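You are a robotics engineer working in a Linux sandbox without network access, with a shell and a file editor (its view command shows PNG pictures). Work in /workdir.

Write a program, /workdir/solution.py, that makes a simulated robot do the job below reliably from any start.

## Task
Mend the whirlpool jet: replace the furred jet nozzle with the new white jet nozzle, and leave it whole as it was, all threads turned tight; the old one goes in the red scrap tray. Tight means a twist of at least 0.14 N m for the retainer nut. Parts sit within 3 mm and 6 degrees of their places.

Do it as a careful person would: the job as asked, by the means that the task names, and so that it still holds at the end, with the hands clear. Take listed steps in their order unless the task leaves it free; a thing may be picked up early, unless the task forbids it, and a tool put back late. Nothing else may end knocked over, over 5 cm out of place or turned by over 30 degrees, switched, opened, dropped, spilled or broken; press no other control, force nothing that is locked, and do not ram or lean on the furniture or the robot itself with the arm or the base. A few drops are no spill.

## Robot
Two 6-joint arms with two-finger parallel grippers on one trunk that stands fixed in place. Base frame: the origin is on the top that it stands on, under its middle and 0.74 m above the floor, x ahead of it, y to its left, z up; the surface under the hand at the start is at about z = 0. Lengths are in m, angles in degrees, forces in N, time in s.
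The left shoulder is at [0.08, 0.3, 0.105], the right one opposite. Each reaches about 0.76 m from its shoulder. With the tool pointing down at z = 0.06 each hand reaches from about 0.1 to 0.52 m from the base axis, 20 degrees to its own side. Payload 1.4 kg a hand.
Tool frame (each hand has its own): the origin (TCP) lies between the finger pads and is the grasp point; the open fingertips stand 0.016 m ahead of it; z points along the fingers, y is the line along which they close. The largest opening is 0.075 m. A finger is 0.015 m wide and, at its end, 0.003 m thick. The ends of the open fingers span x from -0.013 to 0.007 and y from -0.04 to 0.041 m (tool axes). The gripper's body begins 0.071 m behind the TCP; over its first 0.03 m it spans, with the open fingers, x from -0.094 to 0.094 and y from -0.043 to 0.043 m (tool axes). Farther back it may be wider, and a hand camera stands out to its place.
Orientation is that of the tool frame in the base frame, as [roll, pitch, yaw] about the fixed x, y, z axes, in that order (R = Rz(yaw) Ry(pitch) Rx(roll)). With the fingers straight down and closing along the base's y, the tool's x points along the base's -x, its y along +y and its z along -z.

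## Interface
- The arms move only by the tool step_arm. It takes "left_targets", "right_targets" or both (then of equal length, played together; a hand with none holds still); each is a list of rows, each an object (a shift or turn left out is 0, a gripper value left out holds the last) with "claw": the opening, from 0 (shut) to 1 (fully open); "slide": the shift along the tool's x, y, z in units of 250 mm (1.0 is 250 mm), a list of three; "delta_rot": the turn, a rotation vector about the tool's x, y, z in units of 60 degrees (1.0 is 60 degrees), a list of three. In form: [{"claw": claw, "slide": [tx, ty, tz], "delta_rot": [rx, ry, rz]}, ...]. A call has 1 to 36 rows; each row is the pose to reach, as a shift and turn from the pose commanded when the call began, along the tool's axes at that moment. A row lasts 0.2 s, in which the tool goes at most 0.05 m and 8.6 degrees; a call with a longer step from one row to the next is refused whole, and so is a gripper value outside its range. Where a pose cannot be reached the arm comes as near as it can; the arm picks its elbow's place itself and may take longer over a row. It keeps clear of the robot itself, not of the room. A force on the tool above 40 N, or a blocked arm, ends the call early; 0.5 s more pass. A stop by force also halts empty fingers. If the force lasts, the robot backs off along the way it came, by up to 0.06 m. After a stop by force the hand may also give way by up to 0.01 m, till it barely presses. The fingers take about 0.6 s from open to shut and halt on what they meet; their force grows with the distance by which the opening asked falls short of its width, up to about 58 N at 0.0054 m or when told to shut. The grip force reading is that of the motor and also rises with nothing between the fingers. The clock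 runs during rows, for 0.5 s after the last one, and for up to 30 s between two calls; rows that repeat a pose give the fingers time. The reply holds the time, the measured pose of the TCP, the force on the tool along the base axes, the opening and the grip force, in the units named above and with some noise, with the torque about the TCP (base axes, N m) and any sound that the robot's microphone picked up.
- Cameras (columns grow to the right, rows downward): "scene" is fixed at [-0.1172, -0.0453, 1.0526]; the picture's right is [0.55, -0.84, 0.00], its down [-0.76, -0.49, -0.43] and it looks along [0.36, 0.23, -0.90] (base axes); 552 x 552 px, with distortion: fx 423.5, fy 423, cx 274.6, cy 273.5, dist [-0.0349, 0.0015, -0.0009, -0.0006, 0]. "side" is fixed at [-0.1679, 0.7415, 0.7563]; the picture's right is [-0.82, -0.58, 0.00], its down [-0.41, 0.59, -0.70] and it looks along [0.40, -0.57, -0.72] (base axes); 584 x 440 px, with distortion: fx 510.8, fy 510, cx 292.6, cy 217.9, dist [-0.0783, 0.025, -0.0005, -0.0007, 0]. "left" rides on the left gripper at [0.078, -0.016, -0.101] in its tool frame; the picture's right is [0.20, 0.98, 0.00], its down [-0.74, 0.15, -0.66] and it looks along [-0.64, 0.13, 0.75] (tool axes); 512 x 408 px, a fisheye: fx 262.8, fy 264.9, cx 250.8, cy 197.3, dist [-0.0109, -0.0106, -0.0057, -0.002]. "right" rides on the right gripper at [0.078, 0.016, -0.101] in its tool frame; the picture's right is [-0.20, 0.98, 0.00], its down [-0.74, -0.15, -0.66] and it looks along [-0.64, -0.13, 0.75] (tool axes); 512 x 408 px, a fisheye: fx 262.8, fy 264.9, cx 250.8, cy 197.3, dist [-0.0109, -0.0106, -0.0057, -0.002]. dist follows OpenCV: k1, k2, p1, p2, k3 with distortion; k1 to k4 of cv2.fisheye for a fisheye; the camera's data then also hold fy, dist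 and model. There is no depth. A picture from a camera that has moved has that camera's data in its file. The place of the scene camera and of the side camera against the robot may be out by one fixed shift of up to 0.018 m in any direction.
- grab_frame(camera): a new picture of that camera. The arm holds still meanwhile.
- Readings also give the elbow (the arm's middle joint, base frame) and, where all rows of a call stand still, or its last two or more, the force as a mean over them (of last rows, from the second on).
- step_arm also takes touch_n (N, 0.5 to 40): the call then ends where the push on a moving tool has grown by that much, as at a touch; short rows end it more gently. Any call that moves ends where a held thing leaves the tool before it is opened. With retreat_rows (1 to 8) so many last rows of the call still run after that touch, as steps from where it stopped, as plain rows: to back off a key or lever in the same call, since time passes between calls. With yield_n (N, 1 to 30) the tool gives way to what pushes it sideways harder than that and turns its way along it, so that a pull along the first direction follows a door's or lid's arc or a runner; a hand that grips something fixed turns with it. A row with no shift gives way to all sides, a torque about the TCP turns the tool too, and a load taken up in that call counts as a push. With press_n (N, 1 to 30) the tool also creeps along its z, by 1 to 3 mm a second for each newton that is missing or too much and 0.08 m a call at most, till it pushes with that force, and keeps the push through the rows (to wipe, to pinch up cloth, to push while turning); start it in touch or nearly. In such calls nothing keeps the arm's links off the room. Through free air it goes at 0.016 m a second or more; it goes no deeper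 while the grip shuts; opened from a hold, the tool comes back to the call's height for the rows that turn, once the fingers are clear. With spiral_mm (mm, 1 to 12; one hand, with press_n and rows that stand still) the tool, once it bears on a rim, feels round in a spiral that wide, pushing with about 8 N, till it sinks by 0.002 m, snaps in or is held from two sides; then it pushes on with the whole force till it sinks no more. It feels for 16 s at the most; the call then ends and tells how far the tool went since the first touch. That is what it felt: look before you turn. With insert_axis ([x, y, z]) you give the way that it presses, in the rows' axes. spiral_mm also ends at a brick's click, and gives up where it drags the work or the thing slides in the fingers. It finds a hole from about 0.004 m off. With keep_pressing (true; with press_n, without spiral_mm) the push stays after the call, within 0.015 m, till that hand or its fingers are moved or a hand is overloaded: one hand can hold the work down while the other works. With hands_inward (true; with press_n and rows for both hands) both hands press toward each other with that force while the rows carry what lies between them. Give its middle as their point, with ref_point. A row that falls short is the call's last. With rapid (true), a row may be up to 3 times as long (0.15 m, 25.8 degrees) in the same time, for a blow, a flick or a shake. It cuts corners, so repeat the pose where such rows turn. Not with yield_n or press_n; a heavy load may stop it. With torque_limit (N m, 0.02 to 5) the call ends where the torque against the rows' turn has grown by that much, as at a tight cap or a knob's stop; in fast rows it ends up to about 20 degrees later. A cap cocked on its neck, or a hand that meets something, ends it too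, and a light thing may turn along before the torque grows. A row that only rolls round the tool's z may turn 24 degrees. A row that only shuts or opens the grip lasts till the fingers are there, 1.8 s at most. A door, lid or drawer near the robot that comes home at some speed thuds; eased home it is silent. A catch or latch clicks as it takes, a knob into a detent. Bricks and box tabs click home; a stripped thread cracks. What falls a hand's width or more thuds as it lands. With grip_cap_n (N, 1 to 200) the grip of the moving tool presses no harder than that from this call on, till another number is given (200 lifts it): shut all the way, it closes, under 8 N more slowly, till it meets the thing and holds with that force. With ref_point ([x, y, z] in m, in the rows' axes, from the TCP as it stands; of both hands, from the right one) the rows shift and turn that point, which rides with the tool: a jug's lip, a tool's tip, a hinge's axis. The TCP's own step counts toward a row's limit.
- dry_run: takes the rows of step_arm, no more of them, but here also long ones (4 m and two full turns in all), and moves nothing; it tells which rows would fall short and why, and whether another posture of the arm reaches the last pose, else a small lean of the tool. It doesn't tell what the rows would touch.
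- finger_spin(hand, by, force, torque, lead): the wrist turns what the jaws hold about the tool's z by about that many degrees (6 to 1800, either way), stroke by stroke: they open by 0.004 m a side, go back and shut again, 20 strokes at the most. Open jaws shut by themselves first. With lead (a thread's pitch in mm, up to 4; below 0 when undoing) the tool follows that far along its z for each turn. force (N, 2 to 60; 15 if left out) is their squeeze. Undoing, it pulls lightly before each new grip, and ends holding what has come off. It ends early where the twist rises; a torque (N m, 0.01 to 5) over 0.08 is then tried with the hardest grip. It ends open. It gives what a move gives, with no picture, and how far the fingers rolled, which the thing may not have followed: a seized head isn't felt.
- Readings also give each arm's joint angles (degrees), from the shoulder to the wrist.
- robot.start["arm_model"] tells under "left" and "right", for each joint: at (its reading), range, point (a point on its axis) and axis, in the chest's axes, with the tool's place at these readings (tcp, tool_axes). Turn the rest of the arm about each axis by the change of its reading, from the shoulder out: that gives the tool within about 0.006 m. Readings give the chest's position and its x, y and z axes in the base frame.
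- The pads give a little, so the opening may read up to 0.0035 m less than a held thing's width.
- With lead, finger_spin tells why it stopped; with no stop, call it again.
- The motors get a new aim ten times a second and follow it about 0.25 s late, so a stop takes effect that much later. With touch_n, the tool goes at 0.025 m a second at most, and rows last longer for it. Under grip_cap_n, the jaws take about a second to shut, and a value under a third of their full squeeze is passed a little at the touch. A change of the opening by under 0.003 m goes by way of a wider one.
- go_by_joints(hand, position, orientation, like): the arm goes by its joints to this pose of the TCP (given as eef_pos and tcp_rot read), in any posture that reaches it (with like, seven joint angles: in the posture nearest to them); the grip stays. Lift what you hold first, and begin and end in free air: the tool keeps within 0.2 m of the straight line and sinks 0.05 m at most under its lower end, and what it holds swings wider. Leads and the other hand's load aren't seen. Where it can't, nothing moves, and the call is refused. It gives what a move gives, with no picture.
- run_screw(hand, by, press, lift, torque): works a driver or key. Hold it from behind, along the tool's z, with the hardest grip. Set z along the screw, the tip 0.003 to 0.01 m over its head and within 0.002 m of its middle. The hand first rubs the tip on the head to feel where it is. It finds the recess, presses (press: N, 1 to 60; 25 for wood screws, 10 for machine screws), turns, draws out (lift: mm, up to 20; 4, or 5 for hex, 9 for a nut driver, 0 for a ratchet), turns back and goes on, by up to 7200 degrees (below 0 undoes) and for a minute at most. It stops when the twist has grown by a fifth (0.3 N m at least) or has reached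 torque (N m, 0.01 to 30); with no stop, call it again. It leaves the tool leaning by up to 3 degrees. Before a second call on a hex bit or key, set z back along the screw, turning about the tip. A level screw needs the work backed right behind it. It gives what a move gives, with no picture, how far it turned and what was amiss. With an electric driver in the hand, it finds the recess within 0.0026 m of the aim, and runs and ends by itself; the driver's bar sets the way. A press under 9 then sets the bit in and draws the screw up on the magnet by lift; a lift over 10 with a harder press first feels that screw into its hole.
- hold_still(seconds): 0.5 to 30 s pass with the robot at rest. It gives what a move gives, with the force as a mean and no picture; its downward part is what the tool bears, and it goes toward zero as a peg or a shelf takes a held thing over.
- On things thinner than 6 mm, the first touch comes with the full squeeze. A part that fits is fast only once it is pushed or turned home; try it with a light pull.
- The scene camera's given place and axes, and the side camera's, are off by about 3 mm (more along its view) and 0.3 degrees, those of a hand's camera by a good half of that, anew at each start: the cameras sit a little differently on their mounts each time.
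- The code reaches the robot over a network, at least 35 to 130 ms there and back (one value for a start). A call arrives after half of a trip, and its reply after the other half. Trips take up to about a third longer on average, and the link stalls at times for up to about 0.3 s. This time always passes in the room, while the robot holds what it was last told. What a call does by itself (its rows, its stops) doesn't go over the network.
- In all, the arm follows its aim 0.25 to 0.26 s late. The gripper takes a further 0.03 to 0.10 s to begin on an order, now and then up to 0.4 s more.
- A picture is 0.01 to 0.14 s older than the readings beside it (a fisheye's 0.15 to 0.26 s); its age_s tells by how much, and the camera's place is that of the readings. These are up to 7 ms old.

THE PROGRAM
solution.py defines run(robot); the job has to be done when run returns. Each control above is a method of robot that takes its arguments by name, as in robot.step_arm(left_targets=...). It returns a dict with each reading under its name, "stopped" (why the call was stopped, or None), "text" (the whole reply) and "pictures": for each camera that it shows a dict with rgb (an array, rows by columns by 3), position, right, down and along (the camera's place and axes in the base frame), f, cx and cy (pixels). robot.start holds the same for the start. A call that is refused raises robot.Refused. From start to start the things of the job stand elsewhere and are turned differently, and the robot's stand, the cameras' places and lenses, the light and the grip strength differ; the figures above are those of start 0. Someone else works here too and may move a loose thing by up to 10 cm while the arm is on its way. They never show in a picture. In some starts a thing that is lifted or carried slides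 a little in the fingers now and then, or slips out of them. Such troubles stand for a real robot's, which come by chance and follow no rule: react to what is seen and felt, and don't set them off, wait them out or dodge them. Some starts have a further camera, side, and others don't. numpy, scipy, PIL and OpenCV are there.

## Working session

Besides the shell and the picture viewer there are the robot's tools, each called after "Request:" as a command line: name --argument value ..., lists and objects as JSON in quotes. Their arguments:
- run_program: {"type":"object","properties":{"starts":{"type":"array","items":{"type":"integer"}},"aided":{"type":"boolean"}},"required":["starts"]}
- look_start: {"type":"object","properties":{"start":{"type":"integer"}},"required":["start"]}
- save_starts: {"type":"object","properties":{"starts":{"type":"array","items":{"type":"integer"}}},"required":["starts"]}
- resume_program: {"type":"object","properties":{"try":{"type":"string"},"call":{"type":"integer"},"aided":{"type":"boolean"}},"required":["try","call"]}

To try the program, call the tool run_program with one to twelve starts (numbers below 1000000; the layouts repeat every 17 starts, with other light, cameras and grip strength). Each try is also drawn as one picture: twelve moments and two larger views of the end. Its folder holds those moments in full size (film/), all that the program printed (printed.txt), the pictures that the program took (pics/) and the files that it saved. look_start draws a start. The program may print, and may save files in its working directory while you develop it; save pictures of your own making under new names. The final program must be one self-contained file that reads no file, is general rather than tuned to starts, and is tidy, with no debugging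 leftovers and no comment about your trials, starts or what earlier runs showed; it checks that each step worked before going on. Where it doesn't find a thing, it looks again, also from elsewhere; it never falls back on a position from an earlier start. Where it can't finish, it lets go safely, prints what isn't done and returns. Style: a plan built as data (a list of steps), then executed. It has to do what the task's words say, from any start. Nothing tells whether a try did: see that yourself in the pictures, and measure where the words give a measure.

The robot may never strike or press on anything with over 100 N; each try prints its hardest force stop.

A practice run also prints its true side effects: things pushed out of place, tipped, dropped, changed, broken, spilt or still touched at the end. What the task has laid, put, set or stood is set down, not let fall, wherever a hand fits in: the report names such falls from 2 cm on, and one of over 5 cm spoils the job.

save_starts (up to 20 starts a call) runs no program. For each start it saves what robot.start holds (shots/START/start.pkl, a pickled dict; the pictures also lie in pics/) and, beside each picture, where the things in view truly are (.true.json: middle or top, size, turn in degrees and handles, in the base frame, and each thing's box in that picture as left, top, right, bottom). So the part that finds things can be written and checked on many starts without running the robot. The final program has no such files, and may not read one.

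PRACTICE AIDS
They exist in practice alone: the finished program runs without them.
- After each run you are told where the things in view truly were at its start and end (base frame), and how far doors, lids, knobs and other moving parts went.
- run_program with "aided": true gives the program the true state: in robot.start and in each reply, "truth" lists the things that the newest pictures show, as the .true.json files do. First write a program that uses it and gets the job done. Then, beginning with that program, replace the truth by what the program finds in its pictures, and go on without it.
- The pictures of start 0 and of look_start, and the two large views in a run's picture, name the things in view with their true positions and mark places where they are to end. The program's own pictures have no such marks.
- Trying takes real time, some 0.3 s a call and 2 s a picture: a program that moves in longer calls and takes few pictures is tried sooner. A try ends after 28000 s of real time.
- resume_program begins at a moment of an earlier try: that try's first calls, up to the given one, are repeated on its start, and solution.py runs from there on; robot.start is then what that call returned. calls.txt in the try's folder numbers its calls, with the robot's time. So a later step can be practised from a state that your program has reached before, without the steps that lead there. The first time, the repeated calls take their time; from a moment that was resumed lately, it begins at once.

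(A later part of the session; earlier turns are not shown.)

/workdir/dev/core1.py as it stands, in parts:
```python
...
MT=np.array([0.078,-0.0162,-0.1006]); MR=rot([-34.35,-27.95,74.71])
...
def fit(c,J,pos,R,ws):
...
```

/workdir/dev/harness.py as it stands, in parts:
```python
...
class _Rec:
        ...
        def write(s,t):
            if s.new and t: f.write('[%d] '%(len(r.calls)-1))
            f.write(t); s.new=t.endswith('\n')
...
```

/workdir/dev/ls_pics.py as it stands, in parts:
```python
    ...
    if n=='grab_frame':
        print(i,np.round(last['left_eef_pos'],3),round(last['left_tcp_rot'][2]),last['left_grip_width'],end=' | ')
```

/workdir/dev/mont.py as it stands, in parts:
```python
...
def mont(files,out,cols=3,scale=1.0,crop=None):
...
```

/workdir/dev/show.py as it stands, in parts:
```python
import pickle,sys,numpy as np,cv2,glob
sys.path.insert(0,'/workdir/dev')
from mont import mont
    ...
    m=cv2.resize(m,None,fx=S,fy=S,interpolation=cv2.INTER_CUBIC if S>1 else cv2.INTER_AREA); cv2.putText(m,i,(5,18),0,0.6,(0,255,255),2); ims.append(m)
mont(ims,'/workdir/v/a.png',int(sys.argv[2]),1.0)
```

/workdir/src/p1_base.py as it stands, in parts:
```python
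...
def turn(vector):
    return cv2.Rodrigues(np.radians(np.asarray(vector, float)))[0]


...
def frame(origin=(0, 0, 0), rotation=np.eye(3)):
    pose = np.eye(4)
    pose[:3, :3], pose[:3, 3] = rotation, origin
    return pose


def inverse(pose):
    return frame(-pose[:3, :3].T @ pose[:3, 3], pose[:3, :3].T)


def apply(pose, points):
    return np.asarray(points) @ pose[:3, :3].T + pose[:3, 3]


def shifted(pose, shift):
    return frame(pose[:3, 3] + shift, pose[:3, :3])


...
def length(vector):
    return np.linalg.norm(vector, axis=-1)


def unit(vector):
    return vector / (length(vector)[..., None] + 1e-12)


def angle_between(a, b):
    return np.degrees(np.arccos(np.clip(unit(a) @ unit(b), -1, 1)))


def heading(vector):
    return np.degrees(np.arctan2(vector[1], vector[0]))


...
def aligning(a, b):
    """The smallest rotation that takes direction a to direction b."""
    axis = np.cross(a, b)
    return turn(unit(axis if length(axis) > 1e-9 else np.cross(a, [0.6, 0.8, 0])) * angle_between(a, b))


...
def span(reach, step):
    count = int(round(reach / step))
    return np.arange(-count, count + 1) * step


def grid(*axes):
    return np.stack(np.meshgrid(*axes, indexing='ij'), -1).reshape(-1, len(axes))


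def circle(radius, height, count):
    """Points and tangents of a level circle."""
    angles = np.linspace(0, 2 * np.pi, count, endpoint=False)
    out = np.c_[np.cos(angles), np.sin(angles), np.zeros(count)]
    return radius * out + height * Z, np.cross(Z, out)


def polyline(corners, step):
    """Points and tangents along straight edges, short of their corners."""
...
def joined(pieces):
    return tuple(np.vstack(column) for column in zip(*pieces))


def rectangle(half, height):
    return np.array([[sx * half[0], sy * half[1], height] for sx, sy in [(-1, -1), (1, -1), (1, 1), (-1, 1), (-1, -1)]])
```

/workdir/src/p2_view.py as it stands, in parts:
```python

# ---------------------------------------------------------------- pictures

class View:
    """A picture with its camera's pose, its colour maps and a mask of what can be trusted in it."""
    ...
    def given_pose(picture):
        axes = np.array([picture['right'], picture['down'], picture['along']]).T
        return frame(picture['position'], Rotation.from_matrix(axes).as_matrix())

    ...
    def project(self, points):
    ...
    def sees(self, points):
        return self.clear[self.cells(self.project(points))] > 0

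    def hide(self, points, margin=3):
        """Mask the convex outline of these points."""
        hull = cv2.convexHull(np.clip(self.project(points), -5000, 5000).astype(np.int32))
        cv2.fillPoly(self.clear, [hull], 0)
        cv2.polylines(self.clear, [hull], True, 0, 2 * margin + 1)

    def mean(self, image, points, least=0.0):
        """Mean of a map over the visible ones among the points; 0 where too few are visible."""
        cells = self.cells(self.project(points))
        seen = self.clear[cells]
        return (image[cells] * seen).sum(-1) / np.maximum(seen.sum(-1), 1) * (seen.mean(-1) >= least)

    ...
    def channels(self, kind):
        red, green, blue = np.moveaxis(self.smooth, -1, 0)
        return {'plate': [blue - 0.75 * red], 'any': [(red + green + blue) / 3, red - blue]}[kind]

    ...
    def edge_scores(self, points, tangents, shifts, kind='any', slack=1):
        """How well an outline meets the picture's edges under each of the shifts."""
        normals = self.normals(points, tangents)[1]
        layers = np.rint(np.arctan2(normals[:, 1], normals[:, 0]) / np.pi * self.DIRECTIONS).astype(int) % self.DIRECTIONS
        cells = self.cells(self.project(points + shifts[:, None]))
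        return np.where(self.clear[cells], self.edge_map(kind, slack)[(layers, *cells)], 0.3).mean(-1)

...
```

```bash
cd /workdir/src && cat > p3_things.py <<'E'


# ---------------------------------------------------------------- the things of the job

@dataclass(frozen=True)
class Part:
    """A round part. Its frame has the origin in the middle of its foot and z along its axis."""
    name: str
    walls: tuple        # (radius, from, to) of its cylinders
    rims: tuple         # (radius, height) of its sharp circular edges
    ball: tuple         # (radius, height) of its ball, if it has one
    grasp: float        # height of the TCP over its foot when it is held
    width: float        # across the place where it is held
    opening: float      # of the fingers on the way to it
    squeeze: float      # N
    seat: float         # height of its foot over the plate when it is in place

    @property
    def height(self):
        return max(top for _, _, top in self.walls)

    @property
    def radius(self):
        return max([wall[0] for wall in self.walls] + list(self.ball[:1]))

    def contains(self, points, margin=0.0):
        radius, z = length(points[..., :2]), points[..., 2]
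        inside = np.zeros(z.shape, bool)
        for wall, low, high in self.walls:
            inside |= (radius < wall + margin) & (z > low - margin) & (z < high + margin)
        if self.ball:
            inside |= (np.hypot(radius, z - self.ball[1]) < self.ball[0] + margin) & (z > -margin)
        return inside

    def outline(self, eye):
        """Points and tangents of the edges that show from the eye."""
        pieces = [circle(radius, height, int(radius / (0.45 * MM)) + 8) for radius, height in self.rims]
        for radius, low, high in self.walls:
            if length(eye[:2]) > 1.5 * radius:
                for side in (-1, 1):
                    edge = radius * turn((heading(eye) + side * np.degrees(np.arccos(radius / length(eye[:2])))) * Z) @ X
                    pieces.append(polyline(np.array([edge + low * Z, edge + high * Z]), 3 * MM))
        if self.ball:
            radius, middle = self.ball[0], self.ball[1] * Z
            ahead = radius ** 2 / length(eye - middle)
            points, tangents = circle(np.sqrt(radius ** 2 - ahead ** 2), ahead, 44)
            facing = frame(middle, aligning(Z, eye - middle))
            pieces.append((apply(facing, points), tangents @ facing[:3, :3].T))
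        points, tangents = joined(pieces)
        rays = points[:, None] + unit(eye - points)[:, None] * np.arange(1, 45)[:, None] * 1.5 * MM
        shown = ~self.contains(rays, -0.3 * MM).any(1) & (points[:, 2] > -1e-6)
        return points[shown], tangents[shown]

    @cached_property
    def hull(self):
        rings = [(radius, z) for radius, low, high in self.walls for z in (low, high)]
        if self.ball:
            radius, middle = self.ball
            rings += [(np.sqrt(radius ** 2 - (z - middle) ** 2), z) for z in np.linspace(0, middle + 0.8 * radius, 6)]
        return np.vstack([circle(radius, z, 24)[0] for radius, z in rings])


def millimetres(*rows):
    return tuple(tuple(value * MM for value in row) for row in rows)


E
cat > /tmp/geo.py <<'E'
import sys,pickle
for f in ['p1_base','p2_view','p3_things']: exec(open(f'/workdir/src/{f}.py').read())
np.set_printoptions(precision=2,suppress=True,linewidth=170)
sys.path.insert(0,'/workdir/dev'); from mont import mont
calls=pickle.load(open('/workdir/runs/010_start3/calls.pkl','rb'))
MO=frame(np.array([77.88,-16.15,-100.59])*MM,turn([-34.35,-27.95,74.71])); MT=inverse(frame(np.array([-2.35,-1.24,1.22])*MM))@MO
def ring(g): return Part('r',millimetres((g[0],0,34)),millimetres((g[0],34),(g[1],34),(g[2],0),(g[2],g[3])),(),0,0,0,0,0)
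def ring(g): return Part('r',millimetres((g[0],g[3],34),(g[2],0,g[3])),millimetres((g[0],34),(g[1],34),(g[2],0)),(),0,0,0,0,0)
def nut(g): return Part('n',millimetres((g[0],0,g[2])),millimetres((g[0],g[2]),(g[1],g[2]),(g[0],0)),(),0,0,0,0,0)
def noz(g): return Part('n',millimetres((g[0],20,36)),millimetres((g[0],36),(g[1],36)),millimetres((g[2],g[3]))[0],0,0,0,0,0)
def plate(eye): return polyline(rectangle((.05,.05585),0),.003)
def fingers(v,T,w):
    for s in (1,-1):
        pts=np.array([[x,s*(w/2*1000+t),z] for z,x0,x1,th in [(15.5,-6,7,3),(-8,-23,8,6.5),(-40,-46,11,22)] for x in (x0,x1) for t in (0,th)])*MM
        v.hide(apply(T,pts[:8])); v.hide(apply(T,pts[4:]))
def setup(i,name,part):
    o=calls[i][2]; c=o['pictures']['left']; T=View.given_pose(c)@inverse(MO); v=View(c,T@MT)
    w=[x[2]['left_grip_width'] for x in calls[:i] if 'left_grip_width' in x[2]][-1]; fingers(v,T,w)
    t=[t for t in o['truth'] if name in t['name']][0]; P=frame(np.array(t['centre'])-part.height/2*Z)
    v2=View(c,T@MT); v2.clear=v.clear.copy(); v2.hide(apply(P,part.hull),8)
    J=frame([.28,.137,.056]); pts,tg=plate(0); sh=grid(span(.016,.002),span(.016,.002),span(.01,.002)); s=v2.edge_scores(apply(J,pts),tg,sh,'plate',2)
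    J2,q=v2.fit(plate,shifted(J,sh[s.argmax()]),np.array([5,5,5,3,3,3]),'plate',(6,4,3,2,1.5))
    if q>0.5: C=J@inverse(J2); v.pose=C@v.pose; T=C@T
    pts,tg=part.outline(apply(inverse(P),v.eye)); sh=grid(span(.012,.001),span(.012,.001),span(.008,.002)); s=v.edge_scores(apply(P,pts),tg,sh)
    return v,T,P,shifted(P,sh[s.argmax()]),q,t
ims=[]
for name,mk,g,idx in [('ring',ring,[28.5,13,29,5],[3,10,22,36,38,372,377]),('nut',nut,[24.5,11,21],[40,48,189,197,219,263,270]),('white',noz,[7,4,13,10],[38,219,224,229,234,244])]:
    part=mk(g)
    for i in idx:
        v,T,P0,P,qp,t=setup(i,name,part); F,q=v.fit(part.outline,P,np.array([3,3,3,4,4,.01]))
        print(name,i,'plate %.2f q %.2f'%(qp,q),'err',(apply(F,part.height/2*Z)-t['centre'])*1000,'tilt %.1f'%angle_between(F[:3,2],Z),t['tilt'],'in tool',apply(inverse(T)@F,part.height/2*Z)*1000)
        pts,tg=part.outline(apply(inverse(F),v.eye)); uv=v.project(apply(F,pts)); m=uv.mean(0).astype(int); R=85 if name!='white' else 42; S=200/R
        A=np.array([[S,0,-S*(m[0]-R)],[0,S,-S*(m[1]-R)]]); im=cv2.warpAffine((v.rgb[...,::-1]*1.3).clip(0,255).astype(np.uint8),A,(400,400),flags=cv2.INTER_CUBIC)
        for u,s in zip(uv@A[:,:2].T+A[:,2],v.sees(apply(F,pts))): cv2.circle(im,(int(u[0]*16),int(u[1]*16)),16,(0,255,0) if s else (0,0,255),-1,cv2.LINE_AA,4)
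        ims.append(im)
mont(ims,'/workdir/v/a.png',5)
E
python3 /tmp/geo.py
```

```text
ring 3 plate 0.95 q 0.62 err [ 4.03 -1.98 -5.96] tilt 2.7 0 in tool [-1.24 -2.04 82.37]
ring 10 plate 0.95 q 0.51 err [ 2.05 -0.94 -2.64] tilt 0.1 0 in tool [ 0.63  1.6  53.93]
ring 22 plate 0.57 q 0.51 err [-7.52 -1.67  2.18] tilt 1.0 1 in tool [-2.78  1.04 10.18]
ring 36 plate 0.63 q 0.54 err [-6.47 -4.    3.78] tilt 1.4 0 in tool [ 0.41  2.83 55.83]
ring 38 plate 0.71 q 0.53 err [-2.96 -3.96  2.39] tilt 3.8 0 in tool [  0.51   5.02 125.64]
ring 372 plate 0.96 q 0.55 err [ 1.82 -1.36 -1.98] tilt 2.3 3 in tool [16.66  0.31  3.74]
ring 377 plate 0.93 q 0.44 err [ 5.86 -3.61 -4.91] tilt 1.3 3 in tool [12.79  1.32  7.76]
nut 40 plate 0.97 q 0.64 err [ 1.8  -0.83 -2.81] tilt 1.7 0 in tool [ 4.46  1.09 66.49]
nut 48 plate 0.96 q 0.66 err [ 1.93 -0.79 -2.35] tilt 0.4 0 in tool [-0.09  0.61 37.13]
nut 189 plate 0.95 q 0.68 err [ 2.02 -1.16 -2.18] tilt 0.8 1 in tool [-3.92  0.54  6.57]
nut 197 plate 0.91 q 0.74 err [-5.7  -1.42  7.83] tilt 4.1 0 in tool [-3.52 -1.32 44.57]
nut 219 plate 0.97 q 0.93 err [-0.63 -3.61 -5.04] tilt 0.1 0 in tool [ -12.7  -152.57  131.63]
nut 263 plate 0.96 q 0.71 err [ 2.13  2.45 -1.51] tilt 0.8 1 in tool [-0.23  0.58 13.77]
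nut 270 plate 0.97 q 0.72 err [ 1.64  1.9  -0.76] tilt 1.3 1 in tool [-0.14  0.57 13.65]
white 38 plate 0.71 q 0.76 err [-1.05 -4.04  0.08] tilt 1.4 0 in tool [-134.13   83.57  124.84]
white 219 plate 0.97 q 0.59 err [ 2.46 -5.58 -8.29] tilt 2.0 0 in tool [-82.66 -87.37 125.91]
white 224 plate 0.94 q 0.65 err [-3.55 -0.47  1.42] tilt 2.8 0 in tool [-1.83  5.48 57.99]
white 229 plate 0.94 q 0.63 err [-5.11 -0.72  2.82] tilt 3.4 0 in tool [ 1.61  5.32 24.97]
white 234 plate 0.96 q 0.64 err [-2.33  1.72  3.85] tilt 1.7 2 in tool [ 6.92 -0.44 18.68]
white 244 plate 0.96 q 0.72 err [ 3.55 -2.77 -2.27] tilt 2.0 1 in tool [ 4.62  0.12 23.24]
```

View /workdir/v/a.png

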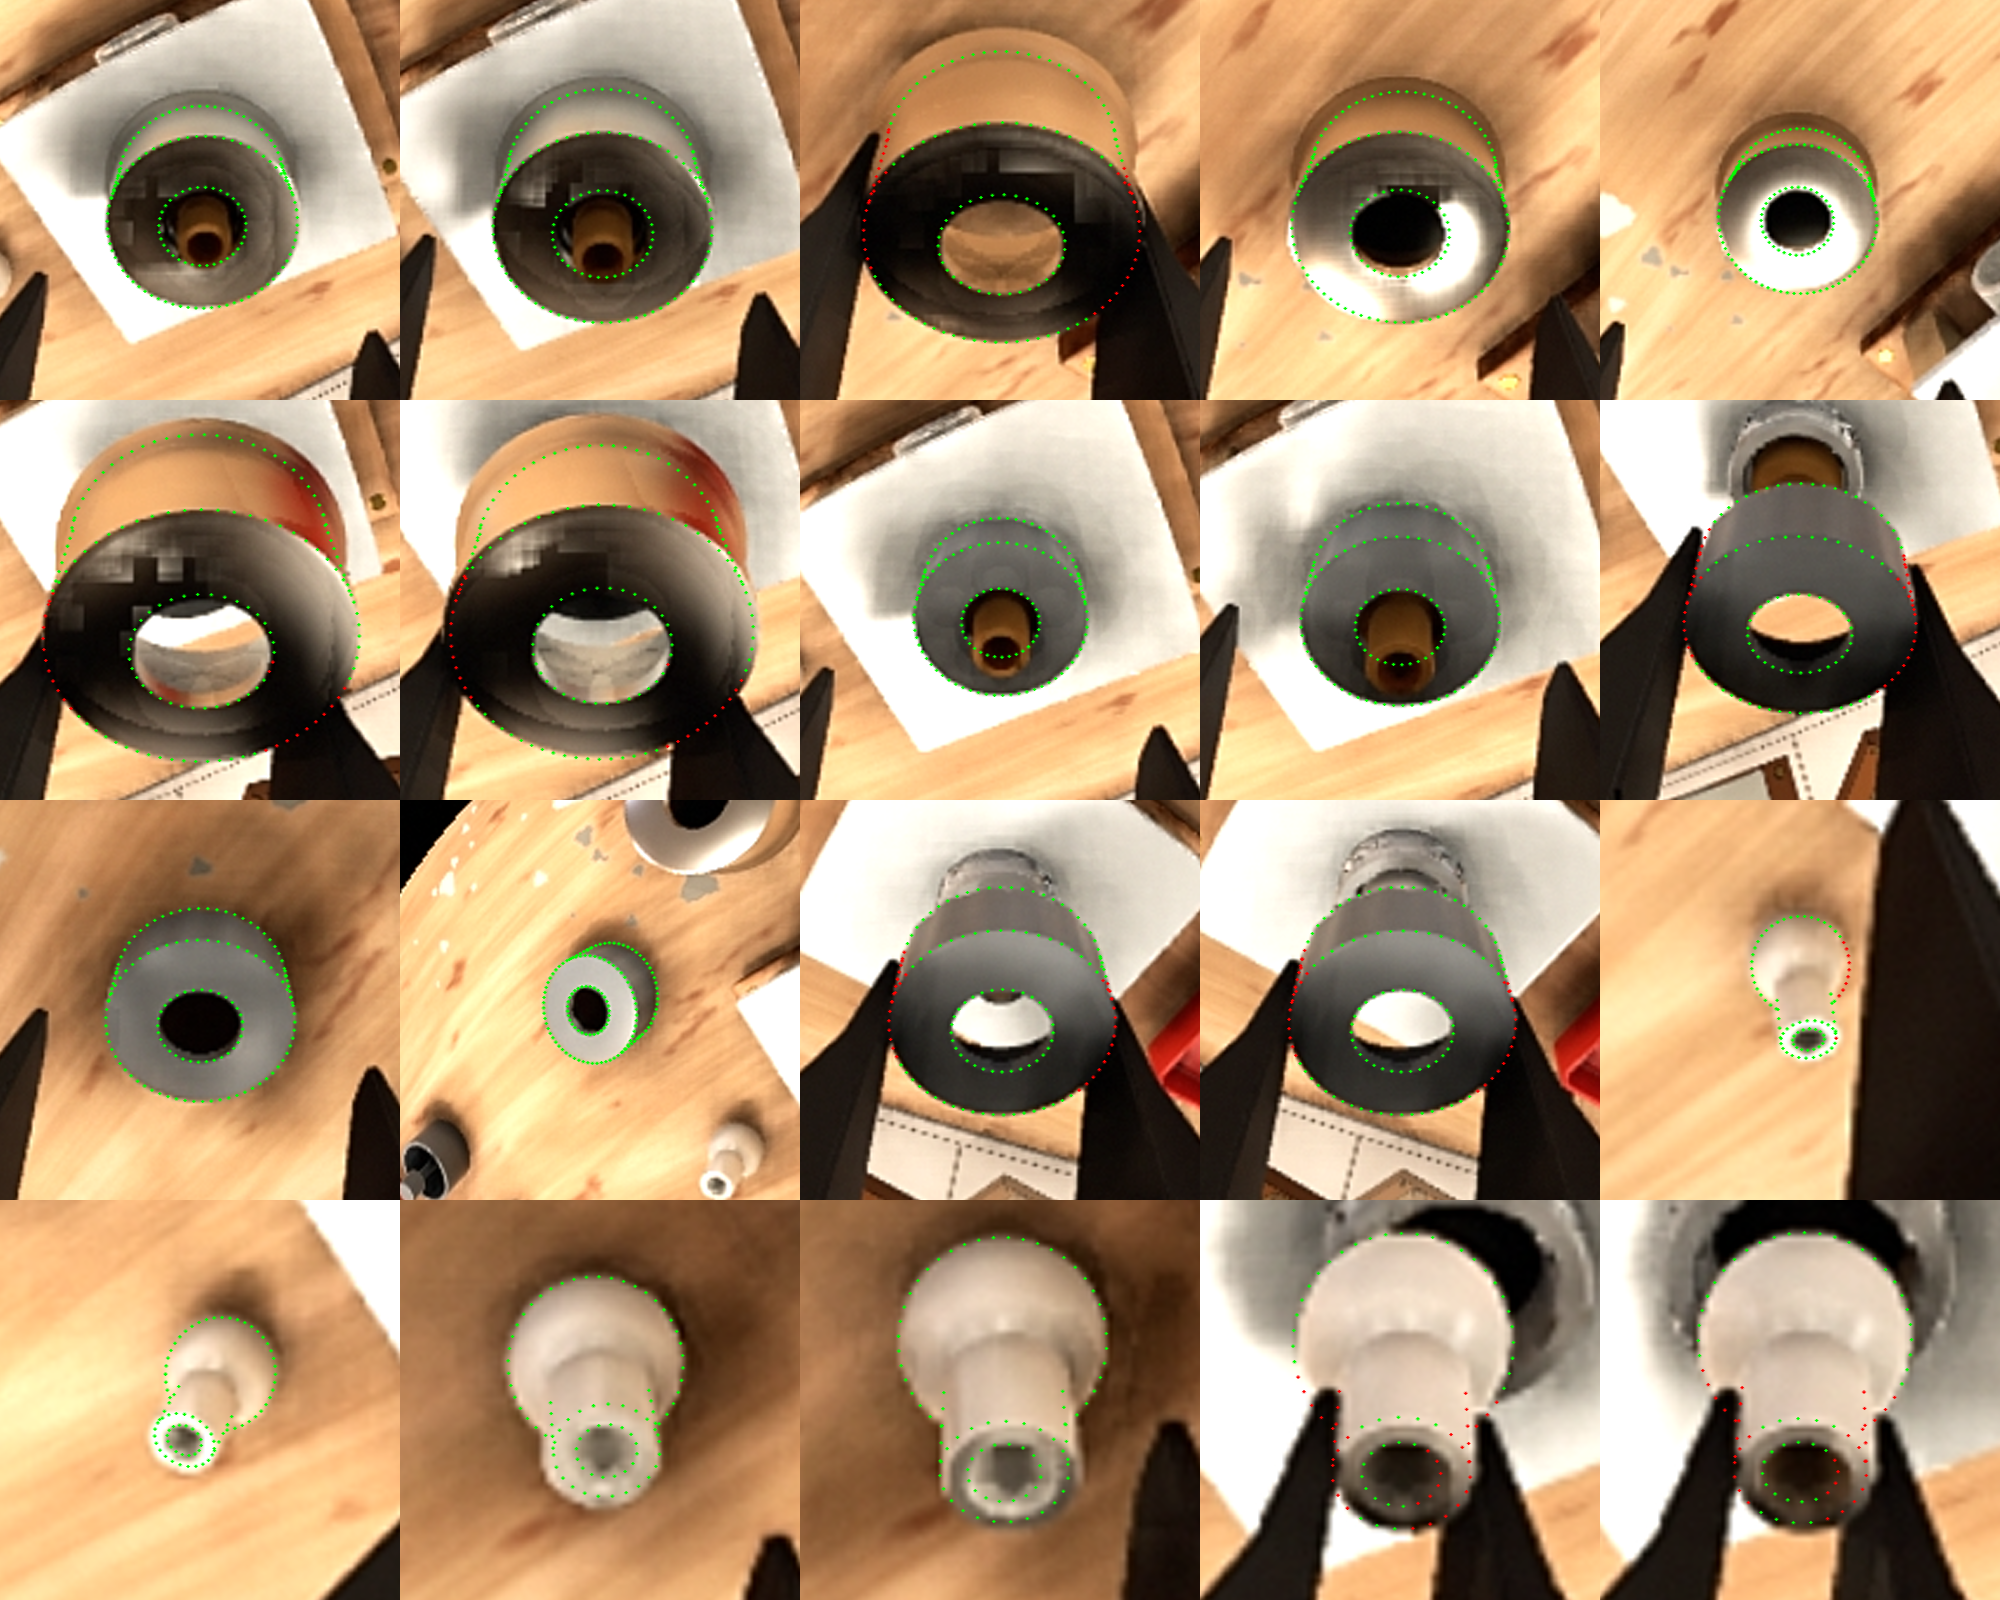

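```bash
cd /workdir/src && python3 - <<'E'
s=open('/tmp/geo.py').read(); i=s.index("ims=[]")
open('/tmp/geo0.py','w').write(s[:i])
open('/tmp/geo2.py','w').write(s[:i]+'''
from scipy.optimize import minimize
def ring(g): return Part('r',millimetres((g[0],g[3],34),(g[2],0,g[3])),millimetres((g[0],34),(g[1],34),(g[2],0)),(),0,0,0,0,0)
def noz(g): return Part('n',millimetres((g[0],20,36)),millimetres((g[0],36),(g[1],36)),millimetres((g[2],g[3]))[0],0,0,0,0,0)
ims=[]
for name,mk,g,idx in [('ring',ring,[28,12,32,3],[3,10,22,36,38,372,377]),('nut',nut,[24,10.7,21],[40,48,189,197,219,263,270]),('white',noz,[7.5,4.5,13,9],[38,219,224,229,234,244])]:
    part=mk(g); S=[setup(i,name,part) for i in idx]
    for s in S: s[0].channels=(lambda c:lambda k:c)(s[0].channels('any'))
    def cost(g):
        p=mk(g); c=0
        for v,T,P0,P,qp,t in S:
            F,q=v.fit(p.outline,P,np.array([3,3,3,4,4,.01]),reaches=(2.5,1.5)); e=(apply(F,p.height/2*Z)-t['centre'])*1000
            c+=-q+(0.02*np.log1p(e@e/1.5) if qp>.9 and length(v.eye-F[:3,3])<.21 else 0)
        return c
    r=minimize(cost,g,method='Nelder-Mead',options=dict(initial_simplex=np.vstack([g,g+np.eye(len(g))*.4]),maxfev=70)); print(name,r.x,r.fun,cost(g)); part=mk(r.x)
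    for i in idx:
        v,T,P0,P,qp,t=setup(i,name,part); F,q=v.fit(part.outline,P,np.array([3,3,3,4,4,.01]))
        print(name,i,'plate %.2f q %.2f'%(qp,q),'err',(apply(F,part.height/2*Z)-t['centre'])*1000,'tilt %.1f'%angle_between(F[:3,2],Z),t['tilt'],'in tool',apply(inverse(T)@F,part.height/2*Z)*1000)
'''+s[s.index("        pts,tg=part.outline(apply(inverse(F)"):])
E
time python3 /tmp/geo2.py
```

```text
ring [28.32 12.12 31.76  3.18] -5.4600108395761 -5.221795274347786
ring 3 plate 0.95 q 0.78 err [ 0.27 -0.1  -0.05] tilt 1.5 0 in tool [ 2.78 -2.55 76.36]
ring 10 plate 0.95 q 0.74 err [ 0.4  -0.12 -0.09] tilt 1.4 0 in tool [ 2.44  1.28 51.36]
ring 22 plate 0.57 q 0.87 err [-10.25   1.43   6.81] tilt 4.2 1 in tool [1.53 0.32 5.78]
ring 36 plate 0.63 q 0.88 err [-8.88 -2.47  8.27] tilt 3.3 0 in tool [ 3.04  1.42 51.43]
ring 38 plate 0.71 q 0.75 err [-6.02 -1.32  8.2 ] tilt 3.0 0 in tool [  4.34   3.55 119.88]
ring 372 plate 0.96 q 0.76 err [ 0.81 -0.95 -0.47] tilt 3.1 3 in tool [17.73  0.15  2.26]
ring 377 plate 0.93 q 0.69 err [ 1.18 -1.67  0.59] tilt 3.9 3 in tool [17.77  0.11  2.32]
nut [24.24 10.7  19.88] -5.265853094706191 -4.973088154964093
nut 40 plate 0.97 q 0.68 err [ 1.03 -0.45 -0.69] tilt 1.1 0 in tool [ 5.29  0.94 64.34]
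nut 48 plate 0.96 q 0.72 err [ 0.86 -0.29  0.02] tilt 0.9 0 in tool [ 1.06  0.35 34.76]
nut 189 plate 0.95 q 0.70 err [ 0.59 -0.49 -0.15] tilt 0.5 1 in tool [-2.37  0.29  4.54]
nut 197 plate 0.91 q 0.84 err [-6.17 -0.57 10.14] tilt 4.0 0 in tool [-2.47 -1.51 42.29]
nut 219 plate 0.97 q 0.91 err [-0.42 -0.85 -0.86] tilt 0.5 0 in tool [ -11.16 -150.27  127.45]
nut 263 plate 0.96 q 0.81 err [1.34 1.85 0.36] tilt 0.8 1 in tool [ 0.77  0.37 11.91]
nut 270 plate 0.97 q 0.76 err [0.75 1.25 1.15] tilt 1.2 1 in tool [ 0.95  0.32 11.75]
white [ 7.91  4.51 13.06  8.89] -4.591079329692842 -4.234504447498809
white 38 plate 0.71 q 0.85 err [ 5.56 -9.25 -7.73] tilt 1.3 0 in tool [-141.96   86.9   132.55]
white 219 plate 0.97 q 0.91 err [ 3.08 -6.7  -8.88] tilt 1.7 0 in tool [-83.82 -87.89 126.49]
white 224 plate 0.94 q 0.76 err [-2.76 -1.36  0.16] tilt 2.3 0 in tool [-3.06  5.54 59.2 ]
white 229 plate 0.94 q 0.73 err [-4.4  -0.87  2.5 ] tilt 2.8 0 in tool [ 1.03  5.77 25.26]
white 234 plate 0.96 q 0.83 err [-0.    0.94  0.04] tilt 2.4 2 in tool [ 4.53  0.29 22.46]
white 244 plate 0.96 q 0.84 err [ 4.12 -2.86 -2.39] tilt 1.2 1 in tool [ 4.09  0.38 23.36]
real	1m5.089s
user	1m4.444s
sys	0m0.873s
```

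View /workdir/v/a.png

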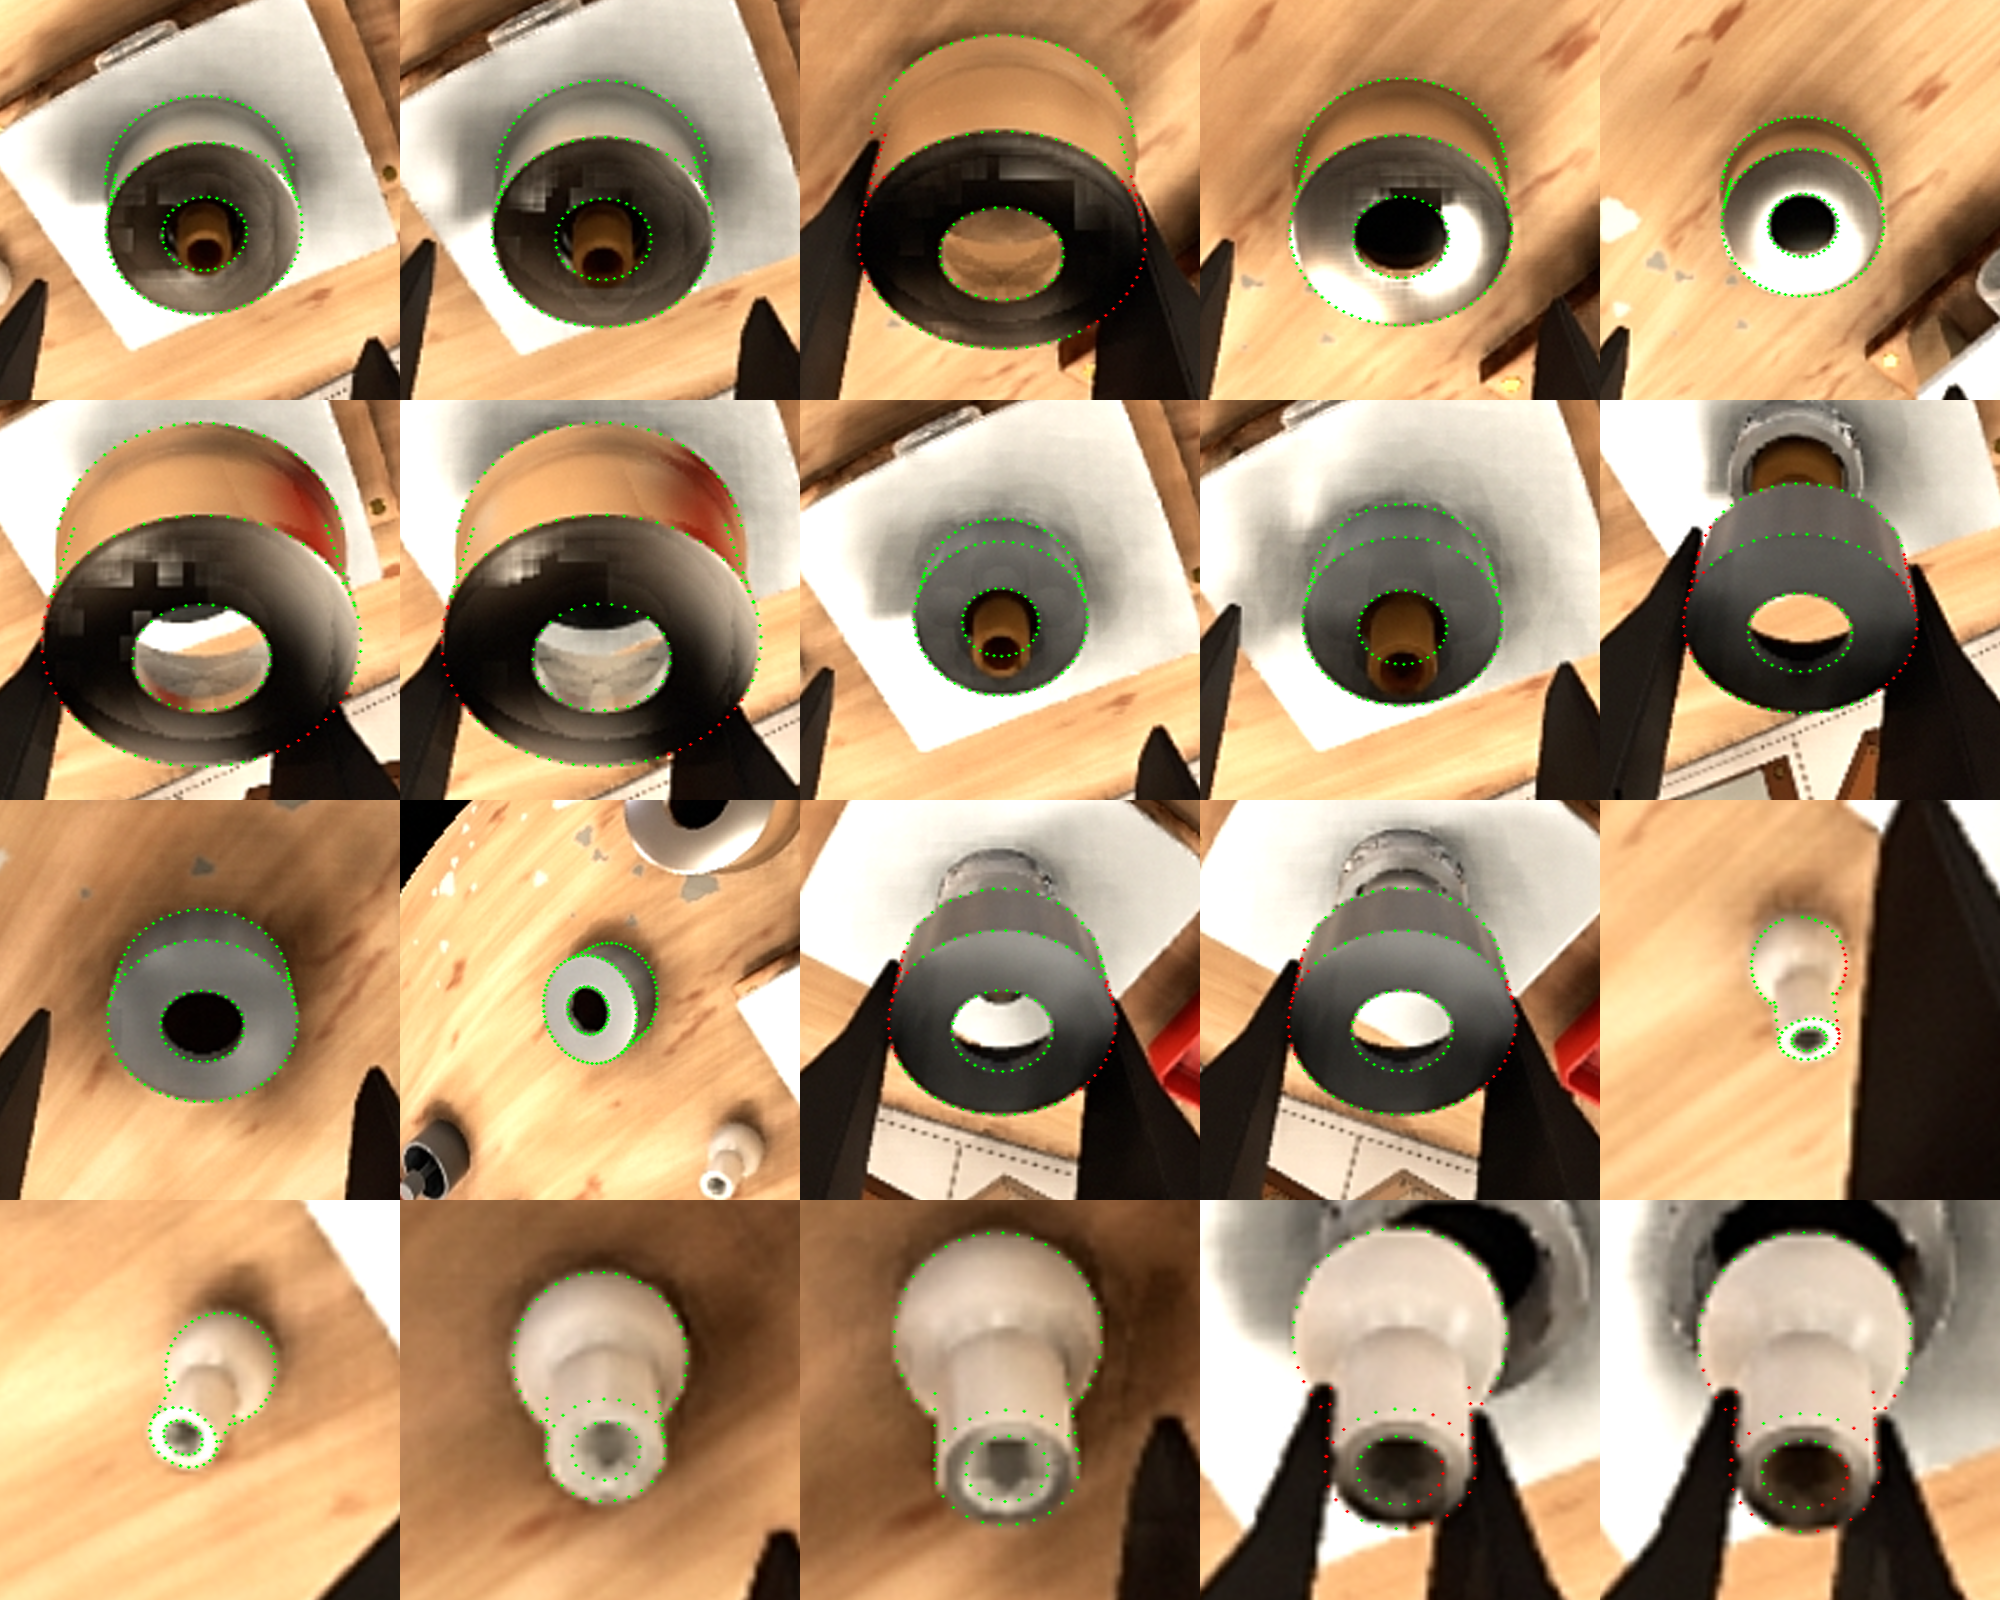

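```bash
cd /workdir/src && cat > /tmp/blk.py <<'E'
exec(open('/tmp/geo0.py').read())
ims=[]
J=frame([.28,.137,0])
def box(h,z0,z1,c=(0,0)):
    a,b=rectangle(h,z0),rectangle(h,z1); return np.vstack([polyline(a,.003)[0],polyline(b,.003)[0]])+[*c,0]
pipe=lambda x:(circle(.0135,0,30)[0][:,[2,0,1]]+[x,0,.03])
M=[(box((.05,.056),.052,.056),(0,255,0)),(box((.05,.078),0,.012),(255,255,0)),(pipe(-.062),(255,0,255))]
def add(v,J,R):
    uv=v.project(J[:3,3]+[0,0,.03]); m=uv.astype(int); S=300/R
    A=np.array([[S,0,-S*(m[0]-R)],[0,S,-S*(m[1]-R)]]); im=cv2.warpAffine((v.rgb[...,::-1]*1.3).clip(0,255).astype(np.uint8),A,(600,600),flags=cv2.INTER_CUBIC)
    for P,col in M:
        for u in v.project(apply(J,P))@A[:,:2].T+A[:,2]: cv2.circle(im,(int(u[0]*16),int(u[1]*16)),16,col,-1,cv2.LINE_AA,4)
    ims.append(im)
for i,R in [(38,75),(197,110),(224,130),(219,120)]:
    v,T,P0,P,qp,t=setup(i,'furred',nut([24,10,21])); add(v,J,R)
for k,Jp in [(1,(.28,.137)),(4,(.28,.137))]:
    st=pickle.load(open(f'/workdir/shots/{k}/start.pkl','rb')); v=View(st['pictures']['scene']); J2=frame([*Jp,.056])
    pts,tg=plate(0); sh=grid(span(.03,.001),span(.03,.001),[0]); s=v.edge_scores(apply(J2,pts),tg,sh,'plate',1); v.pose=shifted(v.pose,-sh[s.argmax()]); add(v,frame([*Jp,0]),62)
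mont(ims,'/workdir/v/a.png',3)
st=pickle.load(open(f'/workdir/shots/4/start.pkl','rb'))
E
python3 /tmp/blk.py; cd ..; python3 - <<'E'
import cv2
a=cv2.imread('/workdir/shots/7/pics/000_scene.png')[60:290,170:460]; b=cv2.imread('/workdir/shots/1/pics/000_scene.png')[0:230,40:330]
import numpy as np
cv2.imwrite('/workdir/v/b.png',cv2.resize(np.hstack([a,b]),None,fx=2.6,fy=2.6,interpolation=cv2.INTER_CUBIC))
E
```

```text
(no output)
```

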